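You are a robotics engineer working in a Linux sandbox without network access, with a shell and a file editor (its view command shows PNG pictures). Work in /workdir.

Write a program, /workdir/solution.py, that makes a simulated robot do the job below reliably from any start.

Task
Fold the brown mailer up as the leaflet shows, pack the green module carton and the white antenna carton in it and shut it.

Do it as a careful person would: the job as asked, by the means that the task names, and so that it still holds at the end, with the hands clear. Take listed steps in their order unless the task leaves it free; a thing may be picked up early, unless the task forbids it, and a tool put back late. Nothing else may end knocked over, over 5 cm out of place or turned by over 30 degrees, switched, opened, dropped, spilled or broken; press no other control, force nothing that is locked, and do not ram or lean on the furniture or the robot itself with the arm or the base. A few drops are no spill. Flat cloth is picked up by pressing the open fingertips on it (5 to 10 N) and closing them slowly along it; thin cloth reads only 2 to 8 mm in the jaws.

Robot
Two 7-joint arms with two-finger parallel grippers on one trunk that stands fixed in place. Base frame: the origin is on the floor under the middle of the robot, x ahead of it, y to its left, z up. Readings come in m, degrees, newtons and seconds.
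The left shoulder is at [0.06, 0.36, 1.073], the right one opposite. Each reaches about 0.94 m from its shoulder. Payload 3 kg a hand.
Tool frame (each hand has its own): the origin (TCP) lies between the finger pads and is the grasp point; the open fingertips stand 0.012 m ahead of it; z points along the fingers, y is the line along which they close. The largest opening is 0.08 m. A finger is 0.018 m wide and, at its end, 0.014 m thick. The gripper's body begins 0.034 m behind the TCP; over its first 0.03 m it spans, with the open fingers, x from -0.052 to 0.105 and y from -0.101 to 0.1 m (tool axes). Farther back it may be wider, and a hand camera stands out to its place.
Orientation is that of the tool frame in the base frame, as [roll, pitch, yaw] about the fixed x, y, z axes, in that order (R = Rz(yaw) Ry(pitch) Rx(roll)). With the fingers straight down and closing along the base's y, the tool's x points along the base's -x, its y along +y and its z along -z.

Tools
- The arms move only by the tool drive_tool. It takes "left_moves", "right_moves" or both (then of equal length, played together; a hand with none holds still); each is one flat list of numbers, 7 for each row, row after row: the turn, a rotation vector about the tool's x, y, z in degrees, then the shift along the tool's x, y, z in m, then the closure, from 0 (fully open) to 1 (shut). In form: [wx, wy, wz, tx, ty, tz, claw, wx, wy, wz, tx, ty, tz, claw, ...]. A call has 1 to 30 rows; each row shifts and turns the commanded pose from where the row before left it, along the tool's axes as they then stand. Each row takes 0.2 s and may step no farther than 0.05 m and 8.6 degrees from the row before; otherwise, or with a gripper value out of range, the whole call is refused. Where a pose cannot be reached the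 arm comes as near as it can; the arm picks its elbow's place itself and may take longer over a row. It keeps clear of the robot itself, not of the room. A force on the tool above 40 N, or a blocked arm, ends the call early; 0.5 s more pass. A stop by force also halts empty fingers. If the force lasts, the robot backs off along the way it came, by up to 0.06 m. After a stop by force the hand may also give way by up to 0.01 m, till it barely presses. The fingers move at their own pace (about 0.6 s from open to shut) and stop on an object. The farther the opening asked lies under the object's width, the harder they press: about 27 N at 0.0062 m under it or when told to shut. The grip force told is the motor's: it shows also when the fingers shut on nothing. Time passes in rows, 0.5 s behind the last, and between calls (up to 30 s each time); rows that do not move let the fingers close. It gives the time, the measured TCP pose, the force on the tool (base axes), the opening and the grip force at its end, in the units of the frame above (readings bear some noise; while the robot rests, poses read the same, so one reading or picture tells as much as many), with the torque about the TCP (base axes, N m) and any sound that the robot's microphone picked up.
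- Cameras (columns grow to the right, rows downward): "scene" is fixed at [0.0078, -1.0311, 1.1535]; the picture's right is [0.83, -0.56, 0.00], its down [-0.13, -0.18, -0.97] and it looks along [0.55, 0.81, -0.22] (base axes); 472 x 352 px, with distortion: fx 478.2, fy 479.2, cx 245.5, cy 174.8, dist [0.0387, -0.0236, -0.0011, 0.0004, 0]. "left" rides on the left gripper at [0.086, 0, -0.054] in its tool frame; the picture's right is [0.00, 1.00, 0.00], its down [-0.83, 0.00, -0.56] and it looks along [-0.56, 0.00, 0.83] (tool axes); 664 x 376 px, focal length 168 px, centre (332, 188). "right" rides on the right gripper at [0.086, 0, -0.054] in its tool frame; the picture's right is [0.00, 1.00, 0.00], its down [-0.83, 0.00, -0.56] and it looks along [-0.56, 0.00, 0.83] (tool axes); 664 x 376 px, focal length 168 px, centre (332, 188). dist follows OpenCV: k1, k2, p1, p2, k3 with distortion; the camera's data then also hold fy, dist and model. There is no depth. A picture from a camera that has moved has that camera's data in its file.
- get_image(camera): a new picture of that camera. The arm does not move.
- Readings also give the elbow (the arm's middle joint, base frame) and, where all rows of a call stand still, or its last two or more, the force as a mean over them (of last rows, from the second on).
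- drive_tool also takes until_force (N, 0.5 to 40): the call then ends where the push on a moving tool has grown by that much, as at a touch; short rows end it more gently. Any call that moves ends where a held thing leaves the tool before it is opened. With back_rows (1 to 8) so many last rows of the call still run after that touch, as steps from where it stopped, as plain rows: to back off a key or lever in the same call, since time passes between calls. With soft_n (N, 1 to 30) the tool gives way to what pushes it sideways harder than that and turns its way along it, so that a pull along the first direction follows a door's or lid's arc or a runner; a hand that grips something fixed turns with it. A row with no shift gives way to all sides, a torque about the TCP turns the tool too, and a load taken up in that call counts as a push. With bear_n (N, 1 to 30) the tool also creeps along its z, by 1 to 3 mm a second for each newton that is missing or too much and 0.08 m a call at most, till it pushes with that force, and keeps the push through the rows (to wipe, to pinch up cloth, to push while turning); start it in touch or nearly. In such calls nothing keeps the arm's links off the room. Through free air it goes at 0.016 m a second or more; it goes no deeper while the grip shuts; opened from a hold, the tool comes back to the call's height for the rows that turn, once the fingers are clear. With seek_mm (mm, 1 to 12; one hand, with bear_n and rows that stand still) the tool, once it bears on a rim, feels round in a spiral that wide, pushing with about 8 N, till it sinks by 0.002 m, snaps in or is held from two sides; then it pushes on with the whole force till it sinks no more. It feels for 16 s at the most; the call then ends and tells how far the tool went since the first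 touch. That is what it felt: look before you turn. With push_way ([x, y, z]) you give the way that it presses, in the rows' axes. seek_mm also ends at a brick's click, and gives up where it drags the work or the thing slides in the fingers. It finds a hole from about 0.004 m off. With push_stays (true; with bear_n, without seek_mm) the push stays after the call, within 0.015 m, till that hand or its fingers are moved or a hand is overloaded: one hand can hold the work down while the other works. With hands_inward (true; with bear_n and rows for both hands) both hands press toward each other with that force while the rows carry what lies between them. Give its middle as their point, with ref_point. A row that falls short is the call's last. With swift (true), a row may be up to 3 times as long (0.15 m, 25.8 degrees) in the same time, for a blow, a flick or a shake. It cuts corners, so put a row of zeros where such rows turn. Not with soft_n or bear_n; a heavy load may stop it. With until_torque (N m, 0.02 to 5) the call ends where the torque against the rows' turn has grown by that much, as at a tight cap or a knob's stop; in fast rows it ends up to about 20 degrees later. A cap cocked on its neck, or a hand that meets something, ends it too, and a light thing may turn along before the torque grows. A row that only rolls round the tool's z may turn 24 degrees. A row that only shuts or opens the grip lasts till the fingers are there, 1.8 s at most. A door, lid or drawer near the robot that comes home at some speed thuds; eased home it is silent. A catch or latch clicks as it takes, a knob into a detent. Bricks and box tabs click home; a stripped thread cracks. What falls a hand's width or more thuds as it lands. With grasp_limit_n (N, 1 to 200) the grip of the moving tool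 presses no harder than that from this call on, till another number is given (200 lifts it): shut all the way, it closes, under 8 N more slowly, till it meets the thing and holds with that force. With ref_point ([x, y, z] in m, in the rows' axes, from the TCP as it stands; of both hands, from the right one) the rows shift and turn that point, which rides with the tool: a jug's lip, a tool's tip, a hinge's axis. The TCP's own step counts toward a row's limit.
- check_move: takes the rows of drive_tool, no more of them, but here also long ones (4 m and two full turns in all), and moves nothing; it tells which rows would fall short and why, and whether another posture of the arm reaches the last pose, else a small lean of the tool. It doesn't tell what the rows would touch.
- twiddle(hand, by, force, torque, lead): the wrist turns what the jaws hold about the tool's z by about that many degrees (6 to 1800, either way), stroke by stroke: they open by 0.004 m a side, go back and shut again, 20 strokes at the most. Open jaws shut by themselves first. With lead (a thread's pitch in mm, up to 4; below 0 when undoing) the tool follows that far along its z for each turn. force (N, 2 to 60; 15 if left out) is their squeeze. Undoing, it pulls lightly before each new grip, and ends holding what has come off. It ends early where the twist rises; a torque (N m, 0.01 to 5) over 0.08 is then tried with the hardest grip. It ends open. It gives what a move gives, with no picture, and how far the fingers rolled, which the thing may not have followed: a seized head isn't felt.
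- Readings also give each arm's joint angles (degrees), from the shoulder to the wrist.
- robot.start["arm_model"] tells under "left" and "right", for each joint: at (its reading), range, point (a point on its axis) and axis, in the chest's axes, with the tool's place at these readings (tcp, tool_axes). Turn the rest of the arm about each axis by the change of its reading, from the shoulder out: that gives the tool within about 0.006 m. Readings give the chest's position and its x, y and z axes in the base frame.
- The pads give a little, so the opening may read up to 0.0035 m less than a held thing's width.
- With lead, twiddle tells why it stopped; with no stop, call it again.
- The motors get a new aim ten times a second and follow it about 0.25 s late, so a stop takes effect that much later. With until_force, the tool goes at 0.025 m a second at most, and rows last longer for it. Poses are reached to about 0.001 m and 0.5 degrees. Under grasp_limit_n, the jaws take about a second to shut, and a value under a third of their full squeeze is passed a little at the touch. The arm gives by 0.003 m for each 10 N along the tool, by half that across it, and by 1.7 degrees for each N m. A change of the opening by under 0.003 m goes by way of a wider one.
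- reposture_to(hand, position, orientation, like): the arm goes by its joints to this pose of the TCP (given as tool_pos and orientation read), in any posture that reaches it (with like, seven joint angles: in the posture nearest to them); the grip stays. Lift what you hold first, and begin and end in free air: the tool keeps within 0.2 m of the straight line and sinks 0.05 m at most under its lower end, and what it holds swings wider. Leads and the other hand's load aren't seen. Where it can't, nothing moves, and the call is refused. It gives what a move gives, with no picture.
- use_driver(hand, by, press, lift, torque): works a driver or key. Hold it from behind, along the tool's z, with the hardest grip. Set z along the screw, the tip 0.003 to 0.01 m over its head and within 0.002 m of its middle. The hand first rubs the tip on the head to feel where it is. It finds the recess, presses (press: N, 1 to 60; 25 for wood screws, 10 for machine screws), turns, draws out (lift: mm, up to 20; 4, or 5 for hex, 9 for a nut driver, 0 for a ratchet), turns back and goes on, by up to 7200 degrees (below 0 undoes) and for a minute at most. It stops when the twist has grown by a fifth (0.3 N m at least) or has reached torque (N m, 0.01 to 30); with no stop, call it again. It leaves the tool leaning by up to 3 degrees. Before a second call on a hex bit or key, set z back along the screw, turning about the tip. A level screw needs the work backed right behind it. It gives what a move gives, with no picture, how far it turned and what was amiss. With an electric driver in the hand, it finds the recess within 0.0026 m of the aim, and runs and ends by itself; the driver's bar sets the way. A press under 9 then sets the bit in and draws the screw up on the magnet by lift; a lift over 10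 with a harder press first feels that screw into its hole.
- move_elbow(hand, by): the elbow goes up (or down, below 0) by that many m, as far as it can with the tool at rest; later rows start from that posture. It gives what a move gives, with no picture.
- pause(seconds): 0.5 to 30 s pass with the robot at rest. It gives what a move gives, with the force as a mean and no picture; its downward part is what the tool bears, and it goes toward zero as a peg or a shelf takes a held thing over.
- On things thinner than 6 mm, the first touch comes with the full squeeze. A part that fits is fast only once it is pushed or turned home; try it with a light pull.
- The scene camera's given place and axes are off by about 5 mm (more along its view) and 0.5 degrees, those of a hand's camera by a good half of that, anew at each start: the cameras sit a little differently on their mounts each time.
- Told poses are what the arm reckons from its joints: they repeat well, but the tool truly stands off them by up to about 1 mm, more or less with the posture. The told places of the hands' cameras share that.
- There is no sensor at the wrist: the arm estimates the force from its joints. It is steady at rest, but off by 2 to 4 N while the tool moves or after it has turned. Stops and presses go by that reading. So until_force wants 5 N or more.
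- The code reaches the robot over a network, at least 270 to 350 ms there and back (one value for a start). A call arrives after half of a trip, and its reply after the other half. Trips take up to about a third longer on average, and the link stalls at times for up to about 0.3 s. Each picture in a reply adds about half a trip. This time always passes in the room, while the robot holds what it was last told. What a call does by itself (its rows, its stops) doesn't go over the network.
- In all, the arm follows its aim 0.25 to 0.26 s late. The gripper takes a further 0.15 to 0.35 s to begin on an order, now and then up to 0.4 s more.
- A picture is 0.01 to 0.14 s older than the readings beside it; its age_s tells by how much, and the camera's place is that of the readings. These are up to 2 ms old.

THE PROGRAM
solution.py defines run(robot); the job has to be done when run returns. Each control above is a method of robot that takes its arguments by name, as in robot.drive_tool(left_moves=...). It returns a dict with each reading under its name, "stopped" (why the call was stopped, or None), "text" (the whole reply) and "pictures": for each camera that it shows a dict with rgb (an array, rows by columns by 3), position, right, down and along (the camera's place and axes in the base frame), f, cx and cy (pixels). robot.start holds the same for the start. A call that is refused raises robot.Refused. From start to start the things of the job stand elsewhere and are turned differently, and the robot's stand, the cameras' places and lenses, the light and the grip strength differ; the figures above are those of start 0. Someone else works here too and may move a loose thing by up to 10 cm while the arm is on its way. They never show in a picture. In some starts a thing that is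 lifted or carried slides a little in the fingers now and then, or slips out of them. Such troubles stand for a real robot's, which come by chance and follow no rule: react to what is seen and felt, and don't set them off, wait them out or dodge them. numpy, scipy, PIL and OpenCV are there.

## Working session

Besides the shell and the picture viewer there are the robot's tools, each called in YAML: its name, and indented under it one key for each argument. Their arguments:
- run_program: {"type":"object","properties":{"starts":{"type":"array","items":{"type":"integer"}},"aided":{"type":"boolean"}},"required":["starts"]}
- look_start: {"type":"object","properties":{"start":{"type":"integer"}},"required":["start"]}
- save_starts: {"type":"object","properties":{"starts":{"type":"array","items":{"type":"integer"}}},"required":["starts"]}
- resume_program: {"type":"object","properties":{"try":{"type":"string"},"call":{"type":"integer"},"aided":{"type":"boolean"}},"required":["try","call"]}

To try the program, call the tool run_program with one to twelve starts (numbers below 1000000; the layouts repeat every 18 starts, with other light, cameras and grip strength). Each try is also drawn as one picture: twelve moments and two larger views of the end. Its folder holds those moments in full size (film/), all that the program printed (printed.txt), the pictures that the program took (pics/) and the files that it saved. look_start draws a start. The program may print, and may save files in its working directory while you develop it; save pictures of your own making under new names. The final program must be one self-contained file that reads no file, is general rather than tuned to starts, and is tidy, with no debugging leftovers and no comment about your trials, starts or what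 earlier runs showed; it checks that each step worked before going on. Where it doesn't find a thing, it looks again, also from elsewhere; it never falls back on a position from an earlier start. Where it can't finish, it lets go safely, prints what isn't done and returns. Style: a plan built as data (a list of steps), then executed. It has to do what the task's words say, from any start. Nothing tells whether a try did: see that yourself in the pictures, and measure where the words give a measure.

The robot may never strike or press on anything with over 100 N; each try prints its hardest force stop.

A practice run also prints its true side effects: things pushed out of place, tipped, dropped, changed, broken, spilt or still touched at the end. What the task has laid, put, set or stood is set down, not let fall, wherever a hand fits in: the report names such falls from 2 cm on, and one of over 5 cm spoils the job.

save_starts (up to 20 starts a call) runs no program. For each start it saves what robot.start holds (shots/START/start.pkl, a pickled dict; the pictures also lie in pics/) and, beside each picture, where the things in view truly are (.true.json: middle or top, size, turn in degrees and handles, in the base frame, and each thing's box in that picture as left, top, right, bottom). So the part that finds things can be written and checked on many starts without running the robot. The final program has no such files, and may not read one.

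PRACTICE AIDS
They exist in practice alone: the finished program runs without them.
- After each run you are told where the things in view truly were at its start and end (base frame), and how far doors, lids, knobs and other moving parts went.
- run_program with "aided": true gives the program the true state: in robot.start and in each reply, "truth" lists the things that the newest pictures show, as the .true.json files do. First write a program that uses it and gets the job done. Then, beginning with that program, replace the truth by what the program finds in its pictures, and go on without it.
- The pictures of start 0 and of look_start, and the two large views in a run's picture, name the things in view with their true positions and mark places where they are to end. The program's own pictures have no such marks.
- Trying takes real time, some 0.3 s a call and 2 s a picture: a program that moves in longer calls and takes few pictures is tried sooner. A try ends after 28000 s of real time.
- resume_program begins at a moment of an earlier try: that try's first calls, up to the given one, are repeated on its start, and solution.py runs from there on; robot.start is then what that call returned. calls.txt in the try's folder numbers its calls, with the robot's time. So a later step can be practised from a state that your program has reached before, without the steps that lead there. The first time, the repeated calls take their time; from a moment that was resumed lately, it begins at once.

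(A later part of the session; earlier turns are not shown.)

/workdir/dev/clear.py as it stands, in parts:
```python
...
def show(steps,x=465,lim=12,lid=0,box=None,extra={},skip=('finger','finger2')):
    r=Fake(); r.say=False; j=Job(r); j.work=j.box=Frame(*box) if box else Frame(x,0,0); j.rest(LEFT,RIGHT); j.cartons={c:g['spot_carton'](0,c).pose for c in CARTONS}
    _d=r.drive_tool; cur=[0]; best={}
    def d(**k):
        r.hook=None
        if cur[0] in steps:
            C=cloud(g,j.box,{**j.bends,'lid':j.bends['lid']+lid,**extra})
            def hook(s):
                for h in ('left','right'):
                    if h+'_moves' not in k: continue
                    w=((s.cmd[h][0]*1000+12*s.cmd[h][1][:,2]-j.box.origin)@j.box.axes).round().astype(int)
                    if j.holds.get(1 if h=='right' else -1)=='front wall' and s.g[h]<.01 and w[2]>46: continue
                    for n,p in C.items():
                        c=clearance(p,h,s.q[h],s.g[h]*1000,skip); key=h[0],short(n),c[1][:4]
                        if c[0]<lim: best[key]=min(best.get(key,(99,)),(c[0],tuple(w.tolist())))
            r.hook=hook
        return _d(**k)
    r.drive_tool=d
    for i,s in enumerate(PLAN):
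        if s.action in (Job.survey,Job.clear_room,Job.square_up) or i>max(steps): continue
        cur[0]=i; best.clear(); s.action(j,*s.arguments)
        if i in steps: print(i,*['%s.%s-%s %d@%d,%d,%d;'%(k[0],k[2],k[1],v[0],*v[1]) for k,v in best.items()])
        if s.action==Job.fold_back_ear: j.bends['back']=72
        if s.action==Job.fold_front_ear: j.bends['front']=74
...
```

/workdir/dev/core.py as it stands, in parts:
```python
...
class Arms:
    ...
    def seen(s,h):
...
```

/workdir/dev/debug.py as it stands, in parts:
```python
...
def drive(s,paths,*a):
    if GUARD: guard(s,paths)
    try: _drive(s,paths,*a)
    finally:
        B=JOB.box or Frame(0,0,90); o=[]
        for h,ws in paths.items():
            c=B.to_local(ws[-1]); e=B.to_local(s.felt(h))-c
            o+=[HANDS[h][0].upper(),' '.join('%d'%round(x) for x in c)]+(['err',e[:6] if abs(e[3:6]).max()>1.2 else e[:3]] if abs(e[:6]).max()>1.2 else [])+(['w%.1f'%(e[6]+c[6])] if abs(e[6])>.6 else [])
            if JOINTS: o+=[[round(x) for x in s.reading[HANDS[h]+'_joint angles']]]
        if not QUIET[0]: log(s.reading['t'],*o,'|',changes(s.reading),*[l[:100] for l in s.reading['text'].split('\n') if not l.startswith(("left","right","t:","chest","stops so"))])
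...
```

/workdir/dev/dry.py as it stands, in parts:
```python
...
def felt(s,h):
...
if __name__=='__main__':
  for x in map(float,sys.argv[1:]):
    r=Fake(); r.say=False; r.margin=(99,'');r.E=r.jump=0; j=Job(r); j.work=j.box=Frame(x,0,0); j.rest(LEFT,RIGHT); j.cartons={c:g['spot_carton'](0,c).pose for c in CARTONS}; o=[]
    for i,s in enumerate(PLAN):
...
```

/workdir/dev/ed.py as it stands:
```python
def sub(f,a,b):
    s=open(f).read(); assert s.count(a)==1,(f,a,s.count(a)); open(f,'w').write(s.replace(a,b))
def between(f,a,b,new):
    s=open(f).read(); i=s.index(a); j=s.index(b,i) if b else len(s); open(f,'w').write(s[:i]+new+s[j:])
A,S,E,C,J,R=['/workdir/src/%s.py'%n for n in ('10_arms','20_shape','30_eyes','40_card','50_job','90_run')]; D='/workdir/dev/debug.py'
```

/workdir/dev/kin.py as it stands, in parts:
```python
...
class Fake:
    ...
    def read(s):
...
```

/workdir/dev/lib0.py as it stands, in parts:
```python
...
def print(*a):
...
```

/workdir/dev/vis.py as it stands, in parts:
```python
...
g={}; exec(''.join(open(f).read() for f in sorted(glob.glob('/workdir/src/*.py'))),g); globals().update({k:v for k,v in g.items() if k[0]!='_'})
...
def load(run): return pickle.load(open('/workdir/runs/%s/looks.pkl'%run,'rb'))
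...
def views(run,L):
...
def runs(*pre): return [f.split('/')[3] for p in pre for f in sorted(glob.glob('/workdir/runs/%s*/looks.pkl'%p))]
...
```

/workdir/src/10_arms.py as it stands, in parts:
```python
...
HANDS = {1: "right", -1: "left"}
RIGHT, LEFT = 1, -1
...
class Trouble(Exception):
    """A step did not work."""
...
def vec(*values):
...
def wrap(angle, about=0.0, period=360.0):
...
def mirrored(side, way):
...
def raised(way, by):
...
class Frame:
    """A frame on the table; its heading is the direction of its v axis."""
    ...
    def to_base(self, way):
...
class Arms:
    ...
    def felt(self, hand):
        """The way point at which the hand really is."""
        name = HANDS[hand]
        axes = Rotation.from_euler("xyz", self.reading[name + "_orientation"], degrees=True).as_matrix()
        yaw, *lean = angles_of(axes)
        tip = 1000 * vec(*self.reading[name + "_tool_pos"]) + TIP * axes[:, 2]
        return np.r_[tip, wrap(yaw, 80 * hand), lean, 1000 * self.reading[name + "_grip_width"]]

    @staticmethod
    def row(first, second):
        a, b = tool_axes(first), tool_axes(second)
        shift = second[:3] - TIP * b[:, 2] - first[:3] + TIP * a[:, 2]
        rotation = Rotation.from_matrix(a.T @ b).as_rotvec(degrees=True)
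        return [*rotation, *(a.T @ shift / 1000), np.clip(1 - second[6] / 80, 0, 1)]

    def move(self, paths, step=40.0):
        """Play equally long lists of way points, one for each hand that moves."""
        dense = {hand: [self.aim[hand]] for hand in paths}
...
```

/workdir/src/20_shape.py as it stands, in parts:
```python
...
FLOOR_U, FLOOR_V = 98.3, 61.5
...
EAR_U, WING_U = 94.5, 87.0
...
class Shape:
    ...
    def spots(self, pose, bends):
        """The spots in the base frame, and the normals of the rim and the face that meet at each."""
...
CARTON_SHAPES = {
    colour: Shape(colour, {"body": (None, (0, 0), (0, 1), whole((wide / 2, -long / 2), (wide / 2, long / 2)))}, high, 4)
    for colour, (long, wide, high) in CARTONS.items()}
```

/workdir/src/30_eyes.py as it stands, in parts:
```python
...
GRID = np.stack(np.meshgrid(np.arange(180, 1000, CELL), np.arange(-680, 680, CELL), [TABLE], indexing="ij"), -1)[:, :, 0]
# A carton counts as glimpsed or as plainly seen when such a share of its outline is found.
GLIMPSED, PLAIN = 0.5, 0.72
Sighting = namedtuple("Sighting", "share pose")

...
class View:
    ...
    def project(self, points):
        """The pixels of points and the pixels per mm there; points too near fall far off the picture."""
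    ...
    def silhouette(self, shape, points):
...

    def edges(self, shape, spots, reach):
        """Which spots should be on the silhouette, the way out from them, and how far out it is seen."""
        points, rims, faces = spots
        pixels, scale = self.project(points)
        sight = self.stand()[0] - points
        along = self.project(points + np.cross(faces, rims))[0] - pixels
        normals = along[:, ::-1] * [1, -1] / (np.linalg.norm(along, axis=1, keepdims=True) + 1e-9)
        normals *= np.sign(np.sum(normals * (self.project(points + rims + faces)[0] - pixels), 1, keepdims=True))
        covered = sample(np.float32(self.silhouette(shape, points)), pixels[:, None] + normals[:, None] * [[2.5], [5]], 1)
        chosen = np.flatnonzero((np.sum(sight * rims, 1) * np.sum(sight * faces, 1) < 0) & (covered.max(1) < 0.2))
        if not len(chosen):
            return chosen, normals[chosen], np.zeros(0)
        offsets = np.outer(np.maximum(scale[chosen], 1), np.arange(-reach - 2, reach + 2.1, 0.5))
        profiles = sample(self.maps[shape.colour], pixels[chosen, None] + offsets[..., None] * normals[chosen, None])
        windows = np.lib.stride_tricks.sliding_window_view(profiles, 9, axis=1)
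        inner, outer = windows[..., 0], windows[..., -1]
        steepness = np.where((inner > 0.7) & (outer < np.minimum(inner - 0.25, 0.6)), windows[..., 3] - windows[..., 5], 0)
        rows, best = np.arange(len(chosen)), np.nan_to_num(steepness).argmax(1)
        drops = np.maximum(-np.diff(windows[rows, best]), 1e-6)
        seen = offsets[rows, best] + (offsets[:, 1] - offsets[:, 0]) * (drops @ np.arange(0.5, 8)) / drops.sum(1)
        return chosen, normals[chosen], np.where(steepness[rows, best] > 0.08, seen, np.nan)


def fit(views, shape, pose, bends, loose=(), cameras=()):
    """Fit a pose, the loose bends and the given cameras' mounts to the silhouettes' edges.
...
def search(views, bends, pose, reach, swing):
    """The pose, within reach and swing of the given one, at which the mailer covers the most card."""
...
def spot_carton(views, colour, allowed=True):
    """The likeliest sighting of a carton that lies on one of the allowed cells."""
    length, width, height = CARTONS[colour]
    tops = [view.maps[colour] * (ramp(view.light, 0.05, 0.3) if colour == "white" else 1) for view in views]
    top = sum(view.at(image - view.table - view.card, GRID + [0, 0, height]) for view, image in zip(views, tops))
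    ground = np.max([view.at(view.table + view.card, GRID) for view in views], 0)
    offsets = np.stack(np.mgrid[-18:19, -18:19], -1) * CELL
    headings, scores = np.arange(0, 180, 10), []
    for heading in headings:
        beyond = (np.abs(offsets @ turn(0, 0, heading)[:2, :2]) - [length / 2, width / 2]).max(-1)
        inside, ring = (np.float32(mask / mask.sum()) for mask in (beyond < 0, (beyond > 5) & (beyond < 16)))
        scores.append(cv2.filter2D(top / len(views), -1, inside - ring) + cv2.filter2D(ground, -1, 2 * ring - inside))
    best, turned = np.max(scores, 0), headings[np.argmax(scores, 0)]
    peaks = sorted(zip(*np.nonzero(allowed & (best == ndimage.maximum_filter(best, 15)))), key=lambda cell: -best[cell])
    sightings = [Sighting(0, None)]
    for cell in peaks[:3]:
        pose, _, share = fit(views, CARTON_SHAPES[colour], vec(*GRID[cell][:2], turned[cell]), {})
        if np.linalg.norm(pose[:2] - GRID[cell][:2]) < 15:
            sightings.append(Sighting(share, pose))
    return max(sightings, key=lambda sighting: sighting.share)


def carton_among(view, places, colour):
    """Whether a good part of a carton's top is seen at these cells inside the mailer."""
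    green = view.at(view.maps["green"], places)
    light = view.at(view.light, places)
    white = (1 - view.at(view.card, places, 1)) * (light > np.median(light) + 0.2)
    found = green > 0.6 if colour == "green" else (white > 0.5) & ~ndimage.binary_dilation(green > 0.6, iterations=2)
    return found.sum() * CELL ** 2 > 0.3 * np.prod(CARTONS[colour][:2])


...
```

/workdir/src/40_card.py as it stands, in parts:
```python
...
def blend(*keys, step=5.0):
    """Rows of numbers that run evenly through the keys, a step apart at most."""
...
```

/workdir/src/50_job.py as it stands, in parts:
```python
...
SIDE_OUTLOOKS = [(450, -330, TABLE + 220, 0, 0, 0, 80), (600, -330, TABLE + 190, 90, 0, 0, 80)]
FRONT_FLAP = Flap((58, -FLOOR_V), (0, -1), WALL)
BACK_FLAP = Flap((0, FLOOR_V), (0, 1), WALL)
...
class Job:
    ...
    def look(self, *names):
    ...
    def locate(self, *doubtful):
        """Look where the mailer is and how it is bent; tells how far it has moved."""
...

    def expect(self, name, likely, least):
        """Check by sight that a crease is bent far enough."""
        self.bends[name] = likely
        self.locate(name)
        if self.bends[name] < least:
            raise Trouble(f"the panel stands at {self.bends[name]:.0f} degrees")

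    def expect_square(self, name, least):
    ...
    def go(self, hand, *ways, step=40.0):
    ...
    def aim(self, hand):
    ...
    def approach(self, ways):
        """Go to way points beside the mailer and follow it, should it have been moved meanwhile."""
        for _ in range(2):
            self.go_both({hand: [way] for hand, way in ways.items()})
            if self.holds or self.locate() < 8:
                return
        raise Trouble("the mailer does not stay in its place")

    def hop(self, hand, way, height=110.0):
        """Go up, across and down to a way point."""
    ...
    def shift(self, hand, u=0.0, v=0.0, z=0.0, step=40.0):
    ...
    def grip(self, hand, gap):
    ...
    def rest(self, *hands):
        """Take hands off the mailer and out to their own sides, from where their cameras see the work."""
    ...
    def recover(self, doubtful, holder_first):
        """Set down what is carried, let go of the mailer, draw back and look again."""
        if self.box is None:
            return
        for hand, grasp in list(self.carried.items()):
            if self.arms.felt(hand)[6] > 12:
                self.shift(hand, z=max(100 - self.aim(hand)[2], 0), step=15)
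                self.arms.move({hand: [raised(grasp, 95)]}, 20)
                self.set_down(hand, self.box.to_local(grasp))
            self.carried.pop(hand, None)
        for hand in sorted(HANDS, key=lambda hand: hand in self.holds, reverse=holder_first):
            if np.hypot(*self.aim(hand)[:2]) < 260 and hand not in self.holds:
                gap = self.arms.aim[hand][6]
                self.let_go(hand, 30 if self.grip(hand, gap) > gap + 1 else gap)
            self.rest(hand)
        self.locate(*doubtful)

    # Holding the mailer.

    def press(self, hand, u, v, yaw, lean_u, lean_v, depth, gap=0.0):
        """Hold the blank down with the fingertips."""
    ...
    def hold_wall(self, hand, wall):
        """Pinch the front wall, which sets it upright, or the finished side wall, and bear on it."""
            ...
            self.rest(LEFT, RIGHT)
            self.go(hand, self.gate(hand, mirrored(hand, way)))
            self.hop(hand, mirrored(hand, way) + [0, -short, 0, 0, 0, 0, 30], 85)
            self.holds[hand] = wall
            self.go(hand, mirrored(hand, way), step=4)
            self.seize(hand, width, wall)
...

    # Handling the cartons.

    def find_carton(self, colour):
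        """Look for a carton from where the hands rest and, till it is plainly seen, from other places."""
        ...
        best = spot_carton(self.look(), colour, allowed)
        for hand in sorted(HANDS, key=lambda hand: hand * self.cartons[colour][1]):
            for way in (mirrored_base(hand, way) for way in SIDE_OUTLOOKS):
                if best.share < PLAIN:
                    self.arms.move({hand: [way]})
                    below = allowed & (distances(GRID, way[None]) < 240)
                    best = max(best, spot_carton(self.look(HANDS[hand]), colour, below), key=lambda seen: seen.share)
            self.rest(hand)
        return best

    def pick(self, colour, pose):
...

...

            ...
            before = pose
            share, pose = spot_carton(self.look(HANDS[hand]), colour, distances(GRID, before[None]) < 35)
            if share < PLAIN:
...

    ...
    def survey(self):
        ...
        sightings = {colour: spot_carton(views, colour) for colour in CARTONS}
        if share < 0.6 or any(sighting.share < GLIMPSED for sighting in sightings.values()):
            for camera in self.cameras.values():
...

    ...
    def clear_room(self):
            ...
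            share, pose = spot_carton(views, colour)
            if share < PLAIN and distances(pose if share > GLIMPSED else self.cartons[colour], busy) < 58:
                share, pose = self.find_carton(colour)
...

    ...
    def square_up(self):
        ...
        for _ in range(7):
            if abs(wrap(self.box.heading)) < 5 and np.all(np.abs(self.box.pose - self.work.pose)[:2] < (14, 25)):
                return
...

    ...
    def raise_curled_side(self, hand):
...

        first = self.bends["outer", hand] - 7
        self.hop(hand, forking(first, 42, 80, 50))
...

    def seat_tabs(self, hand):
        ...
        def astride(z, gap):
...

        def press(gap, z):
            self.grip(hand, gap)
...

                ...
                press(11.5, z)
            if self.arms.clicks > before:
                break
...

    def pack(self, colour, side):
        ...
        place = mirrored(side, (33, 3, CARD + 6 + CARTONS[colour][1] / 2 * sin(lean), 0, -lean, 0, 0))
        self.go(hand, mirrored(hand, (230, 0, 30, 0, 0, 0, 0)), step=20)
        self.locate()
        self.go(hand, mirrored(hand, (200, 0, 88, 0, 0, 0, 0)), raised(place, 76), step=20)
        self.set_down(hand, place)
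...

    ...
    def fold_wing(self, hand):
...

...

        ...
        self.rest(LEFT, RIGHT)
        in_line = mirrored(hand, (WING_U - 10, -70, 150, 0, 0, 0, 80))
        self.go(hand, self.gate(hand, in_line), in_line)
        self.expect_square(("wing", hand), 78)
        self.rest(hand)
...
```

View /workdir/pics/m.png

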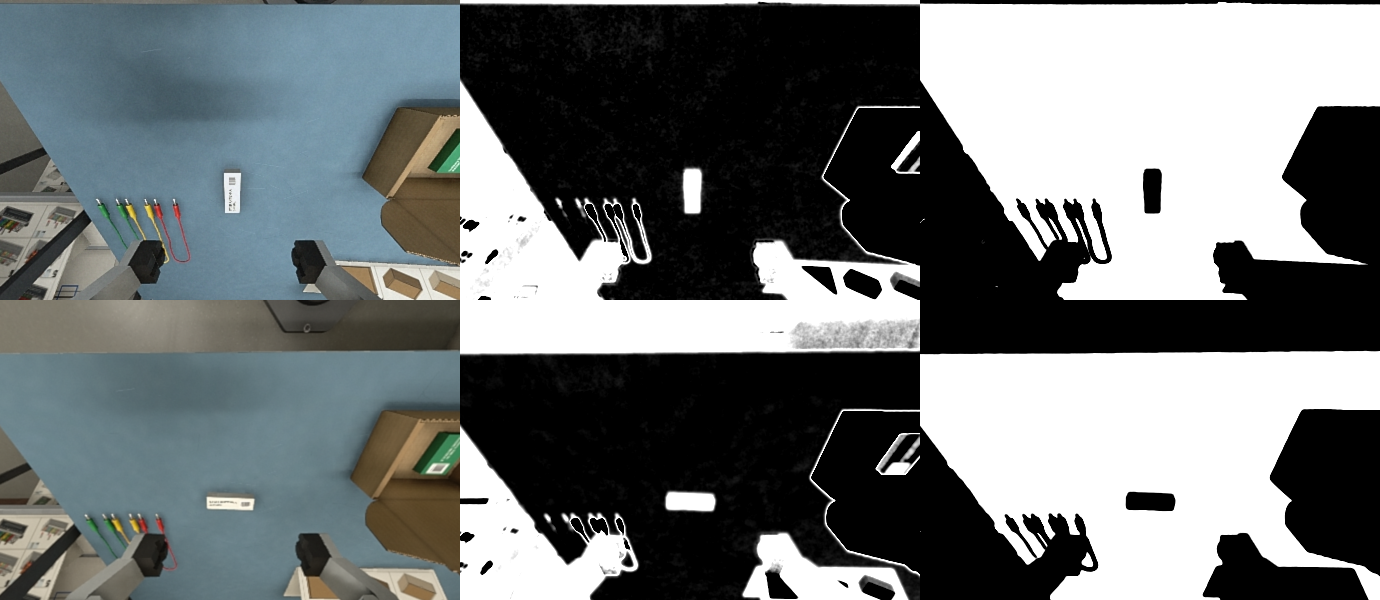

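```bash
cd /workdir && python3 - <<'E'
exec(open('dev/ed.py').read())
between(E,'    sightings = [Sighting(0, None)]','def carton_among','''    shape, sightings = CARTON_SHAPES[colour], [Sighting(0, None)]
    for cell in peaks[:3]:
        pose, _, share = fit(views, shape, vec(*GRID[cell][:2], turned[cell]), {})
        if np.linalg.norm(pose[:2] - GRID[cell][:2]) < 15:
            contrast = max(view.contrast(shape, pose, image) for view, image in zip(views, tops))
            sightings.append(Sighting(contrast * min(2 * share, 1), pose))
    return max(sightings, key=lambda sighting: sighting.clarity)


''')
sub(E,'''    def edges(self''','''    def contrast(self, shape, pose, image):
        """From 0 to 1, how well a map fills a thing's silhouette while table or card lie all round it."""
        points = shape.spots(pose, {})[0]
        scale = max(self.project(points.mean(0))[1], 1)
        beyond = ndimage.distance_transform_edt(np.pad(self.silhouette(shape, points), 30) == 0) / scale
        inside, ring = np.pad(image, 30)[beyond == 0], np.pad(self.table + self.card, 30)[(beyond > 3) & (beyond < 7)]
        return min(inside.mean() / 0.6, 1) * ring.mean() if len(inside) and len(ring) else 0

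    def edges(self''')
sub(E,'"share pose"','"clarity pose"')
E
cat > /tmp/v.py <<'E'
exec(open('/workdir/dev/vis.py').read())
from multiprocessing import Pool
cv2.setNumThreads(1)
import builtins
def one(a):
    run,i=a; L=load(run)[i]; V=views(run,L); c=L['a'][0]; S=[]
    g['max']=lambda *a,**k:(S.extend(a[0]) if k and isinstance(a[0],list) else 0, builtins.max(*a,**k))[1]
    spot_carton(V,c); 
    t=[t for M in load(run)[i::-1] for t in M['truth'] if t['name'].startswith(c) and 'carton' in t['name']]
    return [(c[0]+str(len(V)),s.clarity,abs(s.pose[:2]-1000*vec(*t[0]['centre'][:2])).max(),abs(wrap(s.pose[2]-t[0]['yaw'],0,180)),run[1:3]+'_'+run[9:],i,s.pose[:2].round()) for s in S[1:] if t]
jobs=[(r,i) for r in runs('066','067','069') for i,L in enumerate(load(r)) if L['fn']=='spot_carton']
R=sum(Pool(2).map(one,jobs),[])
for k in sorted({r[0] for r in R}):
    T=sorted([r for r in R if r[0]==k and r[2]<8 and r[3]<10],key=lambda r:r[1]); Fa=sorted([r for r in R if r[0]==k and not(r[2]<8 and r[3]<10)],key=lambda r:-r[1])
    print(k,len(T),'true',*['%.2f(%s:%d)'%(r[1],r[4],r[5]) for r in T[:5]],'med %.2f'%T[len(T)//2][1],'\n    false',*['%.2f e%d/%d(%s:%d)%s'%r[1:] for r in Fa[:4]])
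E
time OMP_NUM_THREADS=1 python3 /tmp/v.py
```

```text
g1 32 true 0.59(69_30:3) 0.66(69_30:29) 0.78(69_27:3) 0.80(69_27:24) 0.86(69_27:31) med 0.98 
    false 0.86 e14/84(69_28:24)[708. 379.] 0.46 e10/57(69_35:25)[645. 346.] 0.24 e955/60(69_35:26)[ 701. -607.] 0.00 e97/38(66_20:31)[780. 248.]
g3 47 true 0.71(69_26:25) 0.74(69_26:19) 0.81(69_31:2) 0.81(69_26:8) 0.81(69_26:2) med 1.00 
    false 0.99 e16/83(67_32:9)[509. 411.] 0.98 e18/84(67_32:20)[508. 409.] 0.88 e18/83(67_32:2)[508. 409.] 0.87 e10/51(69_35:2)[655. 339.]
g7 16 true 0.92(69_28:0) 0.99(69_26:0) 1.00(66_20:0) 1.00(66_23:0) 1.00(66_24:0) med 1.00 
    false 0.00 e677/88(66_20:0)[ 592. -332.] 0.00 e561/88(66_20:0)[ 840. -216.] 0.00 e609/11(66_23:0)[ 636. -332.] 0.00 e293/51(66_23:0)[840. 216.]
w1 32 true 0.77(69_31:34) 0.81(69_31:38) 0.82(69_27:35) 0.87(69_31:4) 0.87(69_30:34) med 1.00 
    false 0.63 e313/39(69_28:33)[ 907. -211.] 0.61 e292/56(69_28:32)[ 886. -141.] 0.60 e147/71(67_33:31)[ 962. -231.] 0.59 e118/33(69_26:31)[ 789. -272.]
w3 67 true 0.61(69_30:11) 0.69(66_20:34) 0.69(66_20:25) 0.70(66_20:10) 0.70(66_20:14) med 1.00 
    false 0.68 e570/88(69_30:32)[820. 110.] 0.62 e644/85(67_32:10)[788. 317.] 0.61 e434/85(69_29:31)[827. 106.] 0.60 e523/86(67_32:21)[781. 197.]
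w7 16 true 0.92(66_24:1) 0.98(66_20:1) 1.00(66_33:1) 1.00(66_23:1) 1.00(67_23:1) med 1.00 
    false 0.64 e453/8(66_20:1)[893. 125.] 0.59 e408/79(69_29:1)[827. 108.] 0.53 e383/4(67_32:1)[777. 121.] 0.52 e417/58(67_23:1)[818.  91.]
real	0m41.080s
user	1m13.884s
sys	0m4.523s
```

```bash
cd /workdir && python3 - <<'E'
exec(open('dev/ed.py').read())
sub(E,'Sighting(contrast * min(2 * share, 1), pose)','Sighting(np.sqrt(contrast * share), pose)')
sub(E,'''# A carton counts as glimpsed or as plainly seen when such a share of its outline is found.
GLIMPSED, PLAIN = 0.5, 0.72
Sighting = namedtuple("Sighting", "clarity pose")''','''# From these clarities on, a carton counts as glimpsed or as plainly seen.
GLIMPSED, PLAIN = 0.5, 0.68
Sighting = namedtuple("Sighting", "clarity pose")''')
between(J,'    def find_carton','        for hand in sorted(HANDS, key=lambda hand: hand * self.cartons','''    def open_table(self):
        """The cells on which a carton can lie outside the mailer."""
        return (self.room > 0) & np.any(np.abs((GRID - self.box.origin) @ self.box.axes)[..., :2] > (FLOOR_U, FLOOR_V), -1)

    def find_carton(self, colour):
        """Look for a carton from where the hands rest and, till it is plainly seen, from other places."""
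        best = spot_carton(self.look(), colour, self.open_table())
''')
sub(J,'below = allowed &','below = self.open_table() &')
s=open(J).read()
s=s.replace('best.share','best.clarity').replace('seen.share','seen.clarity').replace('sighting.share','sighting.clarity').replace('share, pose = ','clarity, pose = ').replace('share < PLAIN','clarity < PLAIN').replace('share > GLIMPSED','clarity > GLIMPSED').replace(' share < GLIMPSED',' clarity < GLIMPSED')
open(J,'w').write(s)
sub(J,'clarity, pose = spot_carton(views, colour)','clarity, pose = spot_carton(views, colour, self.open_table())')
sub(J,'''            if clarity < PLAIN:
                raise Trouble(f"the {colour} carton is not under''','''            if clarity < PLAIN - 0.05:
                raise Trouble(f"the {colour} carton is not under''')
sub(J,'''        self.go(hand, mirrored(hand, (230, 0, 30, 0, 0, 0, 0)), step=20)
        self.locate()
''','''        self.shift(hand, u=hand * max(290 - hand * self.aim(hand)[0], 0), z=6, step=20)
        self.go(hand, mirrored(hand, (290, 0, 30, 0, 0, 0, 0)), step=20)
        self.approach({hand: mirrored(hand, (230, 0, 30, 0, 0, 0, 0))})
''')
sub(J,'first = self.bends["outer", hand] - 7','first = min(self.bends["outer", hand], 52) - 7')
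between(J,'        def press(gap, z):','            if self.arms.clicks > before:','''        def press(gap):
            self.grip(hand, gap)
            self.go(hand, astride(26, gap), step=4)
            for z in (14, 12, 10, 8):
                if self.arms.load(hand) < 28:
                    self.go(hand, *[astride(z, gap)] * 3, step=1.5)

        before = self.arms.clicks
        self.shift(-hand, z=3)
        for _ in range(5):
            with suppress(Trouble):
                self.go(hand, astride(25, 25), step=4)
                self.go(hand, astride(25, 13), astride(26, 3), astride(30, 3), step=1.2)
            for gap in (8, 11.5) if self.felt(hand)[6] < 12.5 else ():
                with suppress(Trouble):
                    press(gap)
''')
sub(A,'''    @staticmethod
    def row(''','''    def load(self, hand):
        return np.linalg.norm(self.reading[HANDS[hand] + "_force"])

    @staticmethod
    def row(''')
sub(J,'self.expect_square(("wing", hand), 78)','self.expect_square(("wing", hand), 70)')
sub(J,'''            if self.holds or self.locate() < 8:
                return
''','''            if self.holds or self.locate() < 8:
                return
            if self.off_place(*LEEWAY):
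                break
''')
sub(J,'''    def expect(self''','''    def off_place(self, x, y, heading):
        """Whether the mailer is farther than this from the work place."""
        return np.any(np.abs(self.box.pose - self.work.pose)[:2] > (x, y)) or abs(wrap(self.box.heading)) > heading

    def expect(self''')
sub(J,'''            if abs(wrap(self.box.heading)) < 5 and np.all(np.abs(self.box.pose - self.work.pose)[:2] < (14, 25)):''','''            if not self.off_place(14, 25, 5):''')
sub(J,'''FRONT_FLAP = ''','''LEEWAY = (35, 50, 12)
FRONT_FLAP = ''')
sub(J,'''        self.locate(*doubtful)

    # Holding''','''        self.locate(*doubtful)
        if self.off_place(*LEEWAY) and self.bends["front"] > 66:
            self.fetch_back()

    # Holding''')
sub(J,'''    # Handling the cartons.
''','''    def fetch_back(self):
        """Draw a mailer whose walls stand back to the work place."""
        hand = RIGHT if self.box.pose[1] < 0 else LEFT
        self.hold_wall(hand, "side wall" if self.bends["inner", hand] == 90 else "front wall")
        held, first = raised(self.aim(hand), 6), (*self.box.pose[:2], wrap(self.box.heading))
        self.arms.move({hand: [Frame(*pose).to_base(held) for pose in blend(first, self.work.pose)]})
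        self.box = self.work
        self.rest(hand)
        self.locate()

    # Handling the cartons.
''')
sub(J,'self.bends["front"] > 66:','self.bends["front"] > 66 and self.bends["lid"] < 15:')
s=open(D).read().replace('r.share','r.clarity').replace("o+=[HANDS[h][0].upper(),","o+=[HANDS[h][0].upper(),").replace("if JOINTS: o+=","if s.load(h)>24: o+=['%dN'%s.load(h)]\n            if JOINTS: o+="); open(D,'w').write(s)
sub('dev/dry.py',"j.work=j.box=Frame(x,0,0);","j.work=j.box=Frame(*(eval(x)+(0,0))[:3]); j.room=1;")
sub('dev/dry.py',"for x in map(float,sys.argv[1:]):","for x in [a+',' for a in sys.argv[1:]]:")
sub('dev/clear.py',"j.rest(LEFT,RIGHT);","j.room=1; j.rest(LEFT,RIGHT);")
E
python3 dev/dry.py 420 390,50,12 390,50,-12 505,50,12 505,50,-12;  OMP_NUM_THREADS=1 python3 /tmp/v.py | cut -c1-150
```

```text
420, 785 4:11rJ4 s4 | 5:16lJ7 | 6:29rJ7 | 7:12rJ4 | 8:14rJ4 s6 | 9:8rJ4 | 10:14lJ4 s6 | 11:8lJ4 | 12:17rJ4 | 14:7lJ4 | 15:7rJ4 | 16:12lJ4 s6 | 17:12rJ4 s6 | 18:10lJ4 s6 | 19:6rJ4 s6 | 20:6lJ4 s6 | 21:11rJ4 | 22:9rJ4
390,50,12, 786 4:12rJ4 s5 | 5:11lJ4 | 6:29rJ7 | 7:16rJ4 | 8:20rJ4 | 9:11rJ4 | 10:0lJ4 E11 s0 | 11:0lJ4 E27 s5 | 12:23lJ4 | 14:0lJ4 E128 | 15:0lJ4 E26 s3 | 16:0lJ4 E57 s0 | 17:20rJ4 | 18:0lJ4 E59 s6 | 19:0lJ4 E71 s6 | 20:0lJ2 E692 j53 s6 | 21:0lJ1 E922 j96 s0 | 22:15rJ4
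390,50,-12, 802 4:18rJ4 | 5:9lJ7 | 6:0rJ2 E662 j65 | 7:11rJ4 | 8:8rJ4 s1 | 9:7rJ4 s2 | 10:12lJ4 s2 | 11:1lJ4 | 12:11rJ4 | 14:5rJ4 | 15:4rJ4 | 16:15lJ4 | 17:1rJ4 s0 | 18:0rJ4 E720 s1 | 19:0rJ1 E713 j77 s1 | 20:4rJ4 | 21:6rJ4 | 22:4rJ4
505,50,12, 781 4:24rJ4 | 5:18lJ7 | 6:26rJ7 | 7:27rJ4 | 8:36rJ4 | 9:26rJ4 | 10:18lJ4 | 11:13lJ4 | 12:38lJ4 | 14:11lJ4 | 15:17lJ4 | 16:16lJ4 | 17:38rJ4 | 18:14lJ4 | 19:13lJ4 | 20:0lJ2 E367 j91 | 21:0lJ1 E710 j82 s5 | 22:33rJ4
505,50,-12, 797 4:29rJ4 | 5:13lJ7 | 6:0rJ2 E175 j49 | 7:25rJ4 | 8:25rJ4 | 9:21rJ4 | 10:29rJ4 | 11:19lJ4 | 12:26rJ4 | 14:21rJ4 | 15:18rJ4 | 16:36lJ4 | 17:19rJ4 | 18:0rJ2 E672 j49 s6 | 19:0rJ1 E619 j58 s6 | 20:21rJ4 | 21:23rJ4 | 22:21rJ4
g1 32 true 0.75(69_27:3) 0.76(69_30:3) 0.80(69_30:29) 0.84(69_27:24) 0.84(66_23:27) med 0.96 
    false 0.67 e14/84(69_28:24)[708. 379.] 0.48 e10/57(69_35:25)[645. 346.] 0.35 e955/60(69_35:26)[ 701. -607.] 0.00 e97/38(66_20:31)[780. 248.]
g3 47 true 0.72(69_26:25) 0.74(69_26:19) 0.77(69_30:27) 0.77(66_20:30) 0.78(66_20:24) med 0.89 
    false 0.73 e16/83(67_32:9)[509. 411.] 0.72 e18/84(67_32:20)[508. 409.] 0.67 e18/83(67_32:2)[508. 409.] 0.66 e10/51(69_35:2)[655. 339.]
g7 16 true 0.85(67_32:0) 0.87(69_29:0) 0.88(69_28:0) 0.90(67_25:0) 0.91(66_23:0) med 0.92 
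    false 0.00 e677/88(66_20:0)[ 592. -332.] 0.00 e561/88(66_20:0)[ 840. -216.] 0.00 e609/11(66_23:0)[ 636. -332.] 0.00 e293/51(66_23:0)[840. 216.]
w1 32 true 0.72(69_28:31) 0.77(69_28:30) 0.79(69_29:38) 0.79(69_29:41) 0.79(69_29:44) med 0.93 
    false 0.60 e118/33(69_26:31)[ 789. -272.] 0.58 e118/33(69_26:31)[ 665. -172.] 0.56 e313/39(69_28:33)[ 907. -211.] 0.55 e292/56(69_28:32)[ 886. -14
w3 67 true 0.69(69_30:11) 0.78(66_20:34) 0.79(66_20:10) 0.80(69_31:44) 0.80(69_30:4) med 0.87 
    false 0.58 e570/88(69_30:32)[820. 110.] 0.56 e644/85(67_32:10)[788. 317.] 0.55 e434/85(69_29:31)[827. 106.] 0.55 e523/86(67_32:21)[781. 197.]
w7 16 true 0.85(69_26:1) 0.85(69_28:1) 0.89(66_24:1) 0.89(67_33:1) 0.90(69_31:1) med 0.91 
    false 0.57 e453/8(66_20:1)[893. 125.] 0.55 e408/79(69_29:1)[827. 108.] 0.52 e383/4(67_32:1)[777. 121.] 0.51 e417/58(67_23:1)[818.  91.]
```

```bash
cd /workdir && for x in 410 485; do for y in -28 28; do for h in -7 7; do echo $x,$y,$h; done; done; done | xargs -P2 -n1 python3 dev/dry.py | python3 -c "
import sys,re
for l in sys.stdin:
    p=l.strip().split(' | '); print(p[0].split()[0],*[q for q in p[1:] if 'E' in q or 'j' in q or re.search(r' s[0-2]',q) or int(re.search(r':(\d+)',q)[1])<4],sep=' | ')"
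```

```text
410,-28,7, | 16:6lJ4 s2
410,-28,-7, | 9:3rJ4 | 15:0rJ4 E1 | 17:3rJ4 s1 | 19:0rJ4 E14 s6 | 20:1rJ4 s6 | 22:2rJ4
410,28,7, | 11:3lJ4 | 14:0lJ4 E1 | 16:4lJ4 s1 | 18:2lJ4 s6 | 19:1lJ4 s6 | 20:0lJ4 E14 s6
410,28,-7,
485,-28,7,
485,-28,-7,
485,28,7,
485,28,-7,
```

```bash
cd /workdir && python3 - <<'E'
exec(open('dev/ed.py').read())
sub(J,'LEEWAY = (35, 50, 12)','LEEWAY = (25, 40, 8)')
sub(J,'(WING_U - 10, -70, 150,','(WING_U - 10, -52, 150,')
E
python3 dev/build.py fails=7
```

```text
(no output)
```

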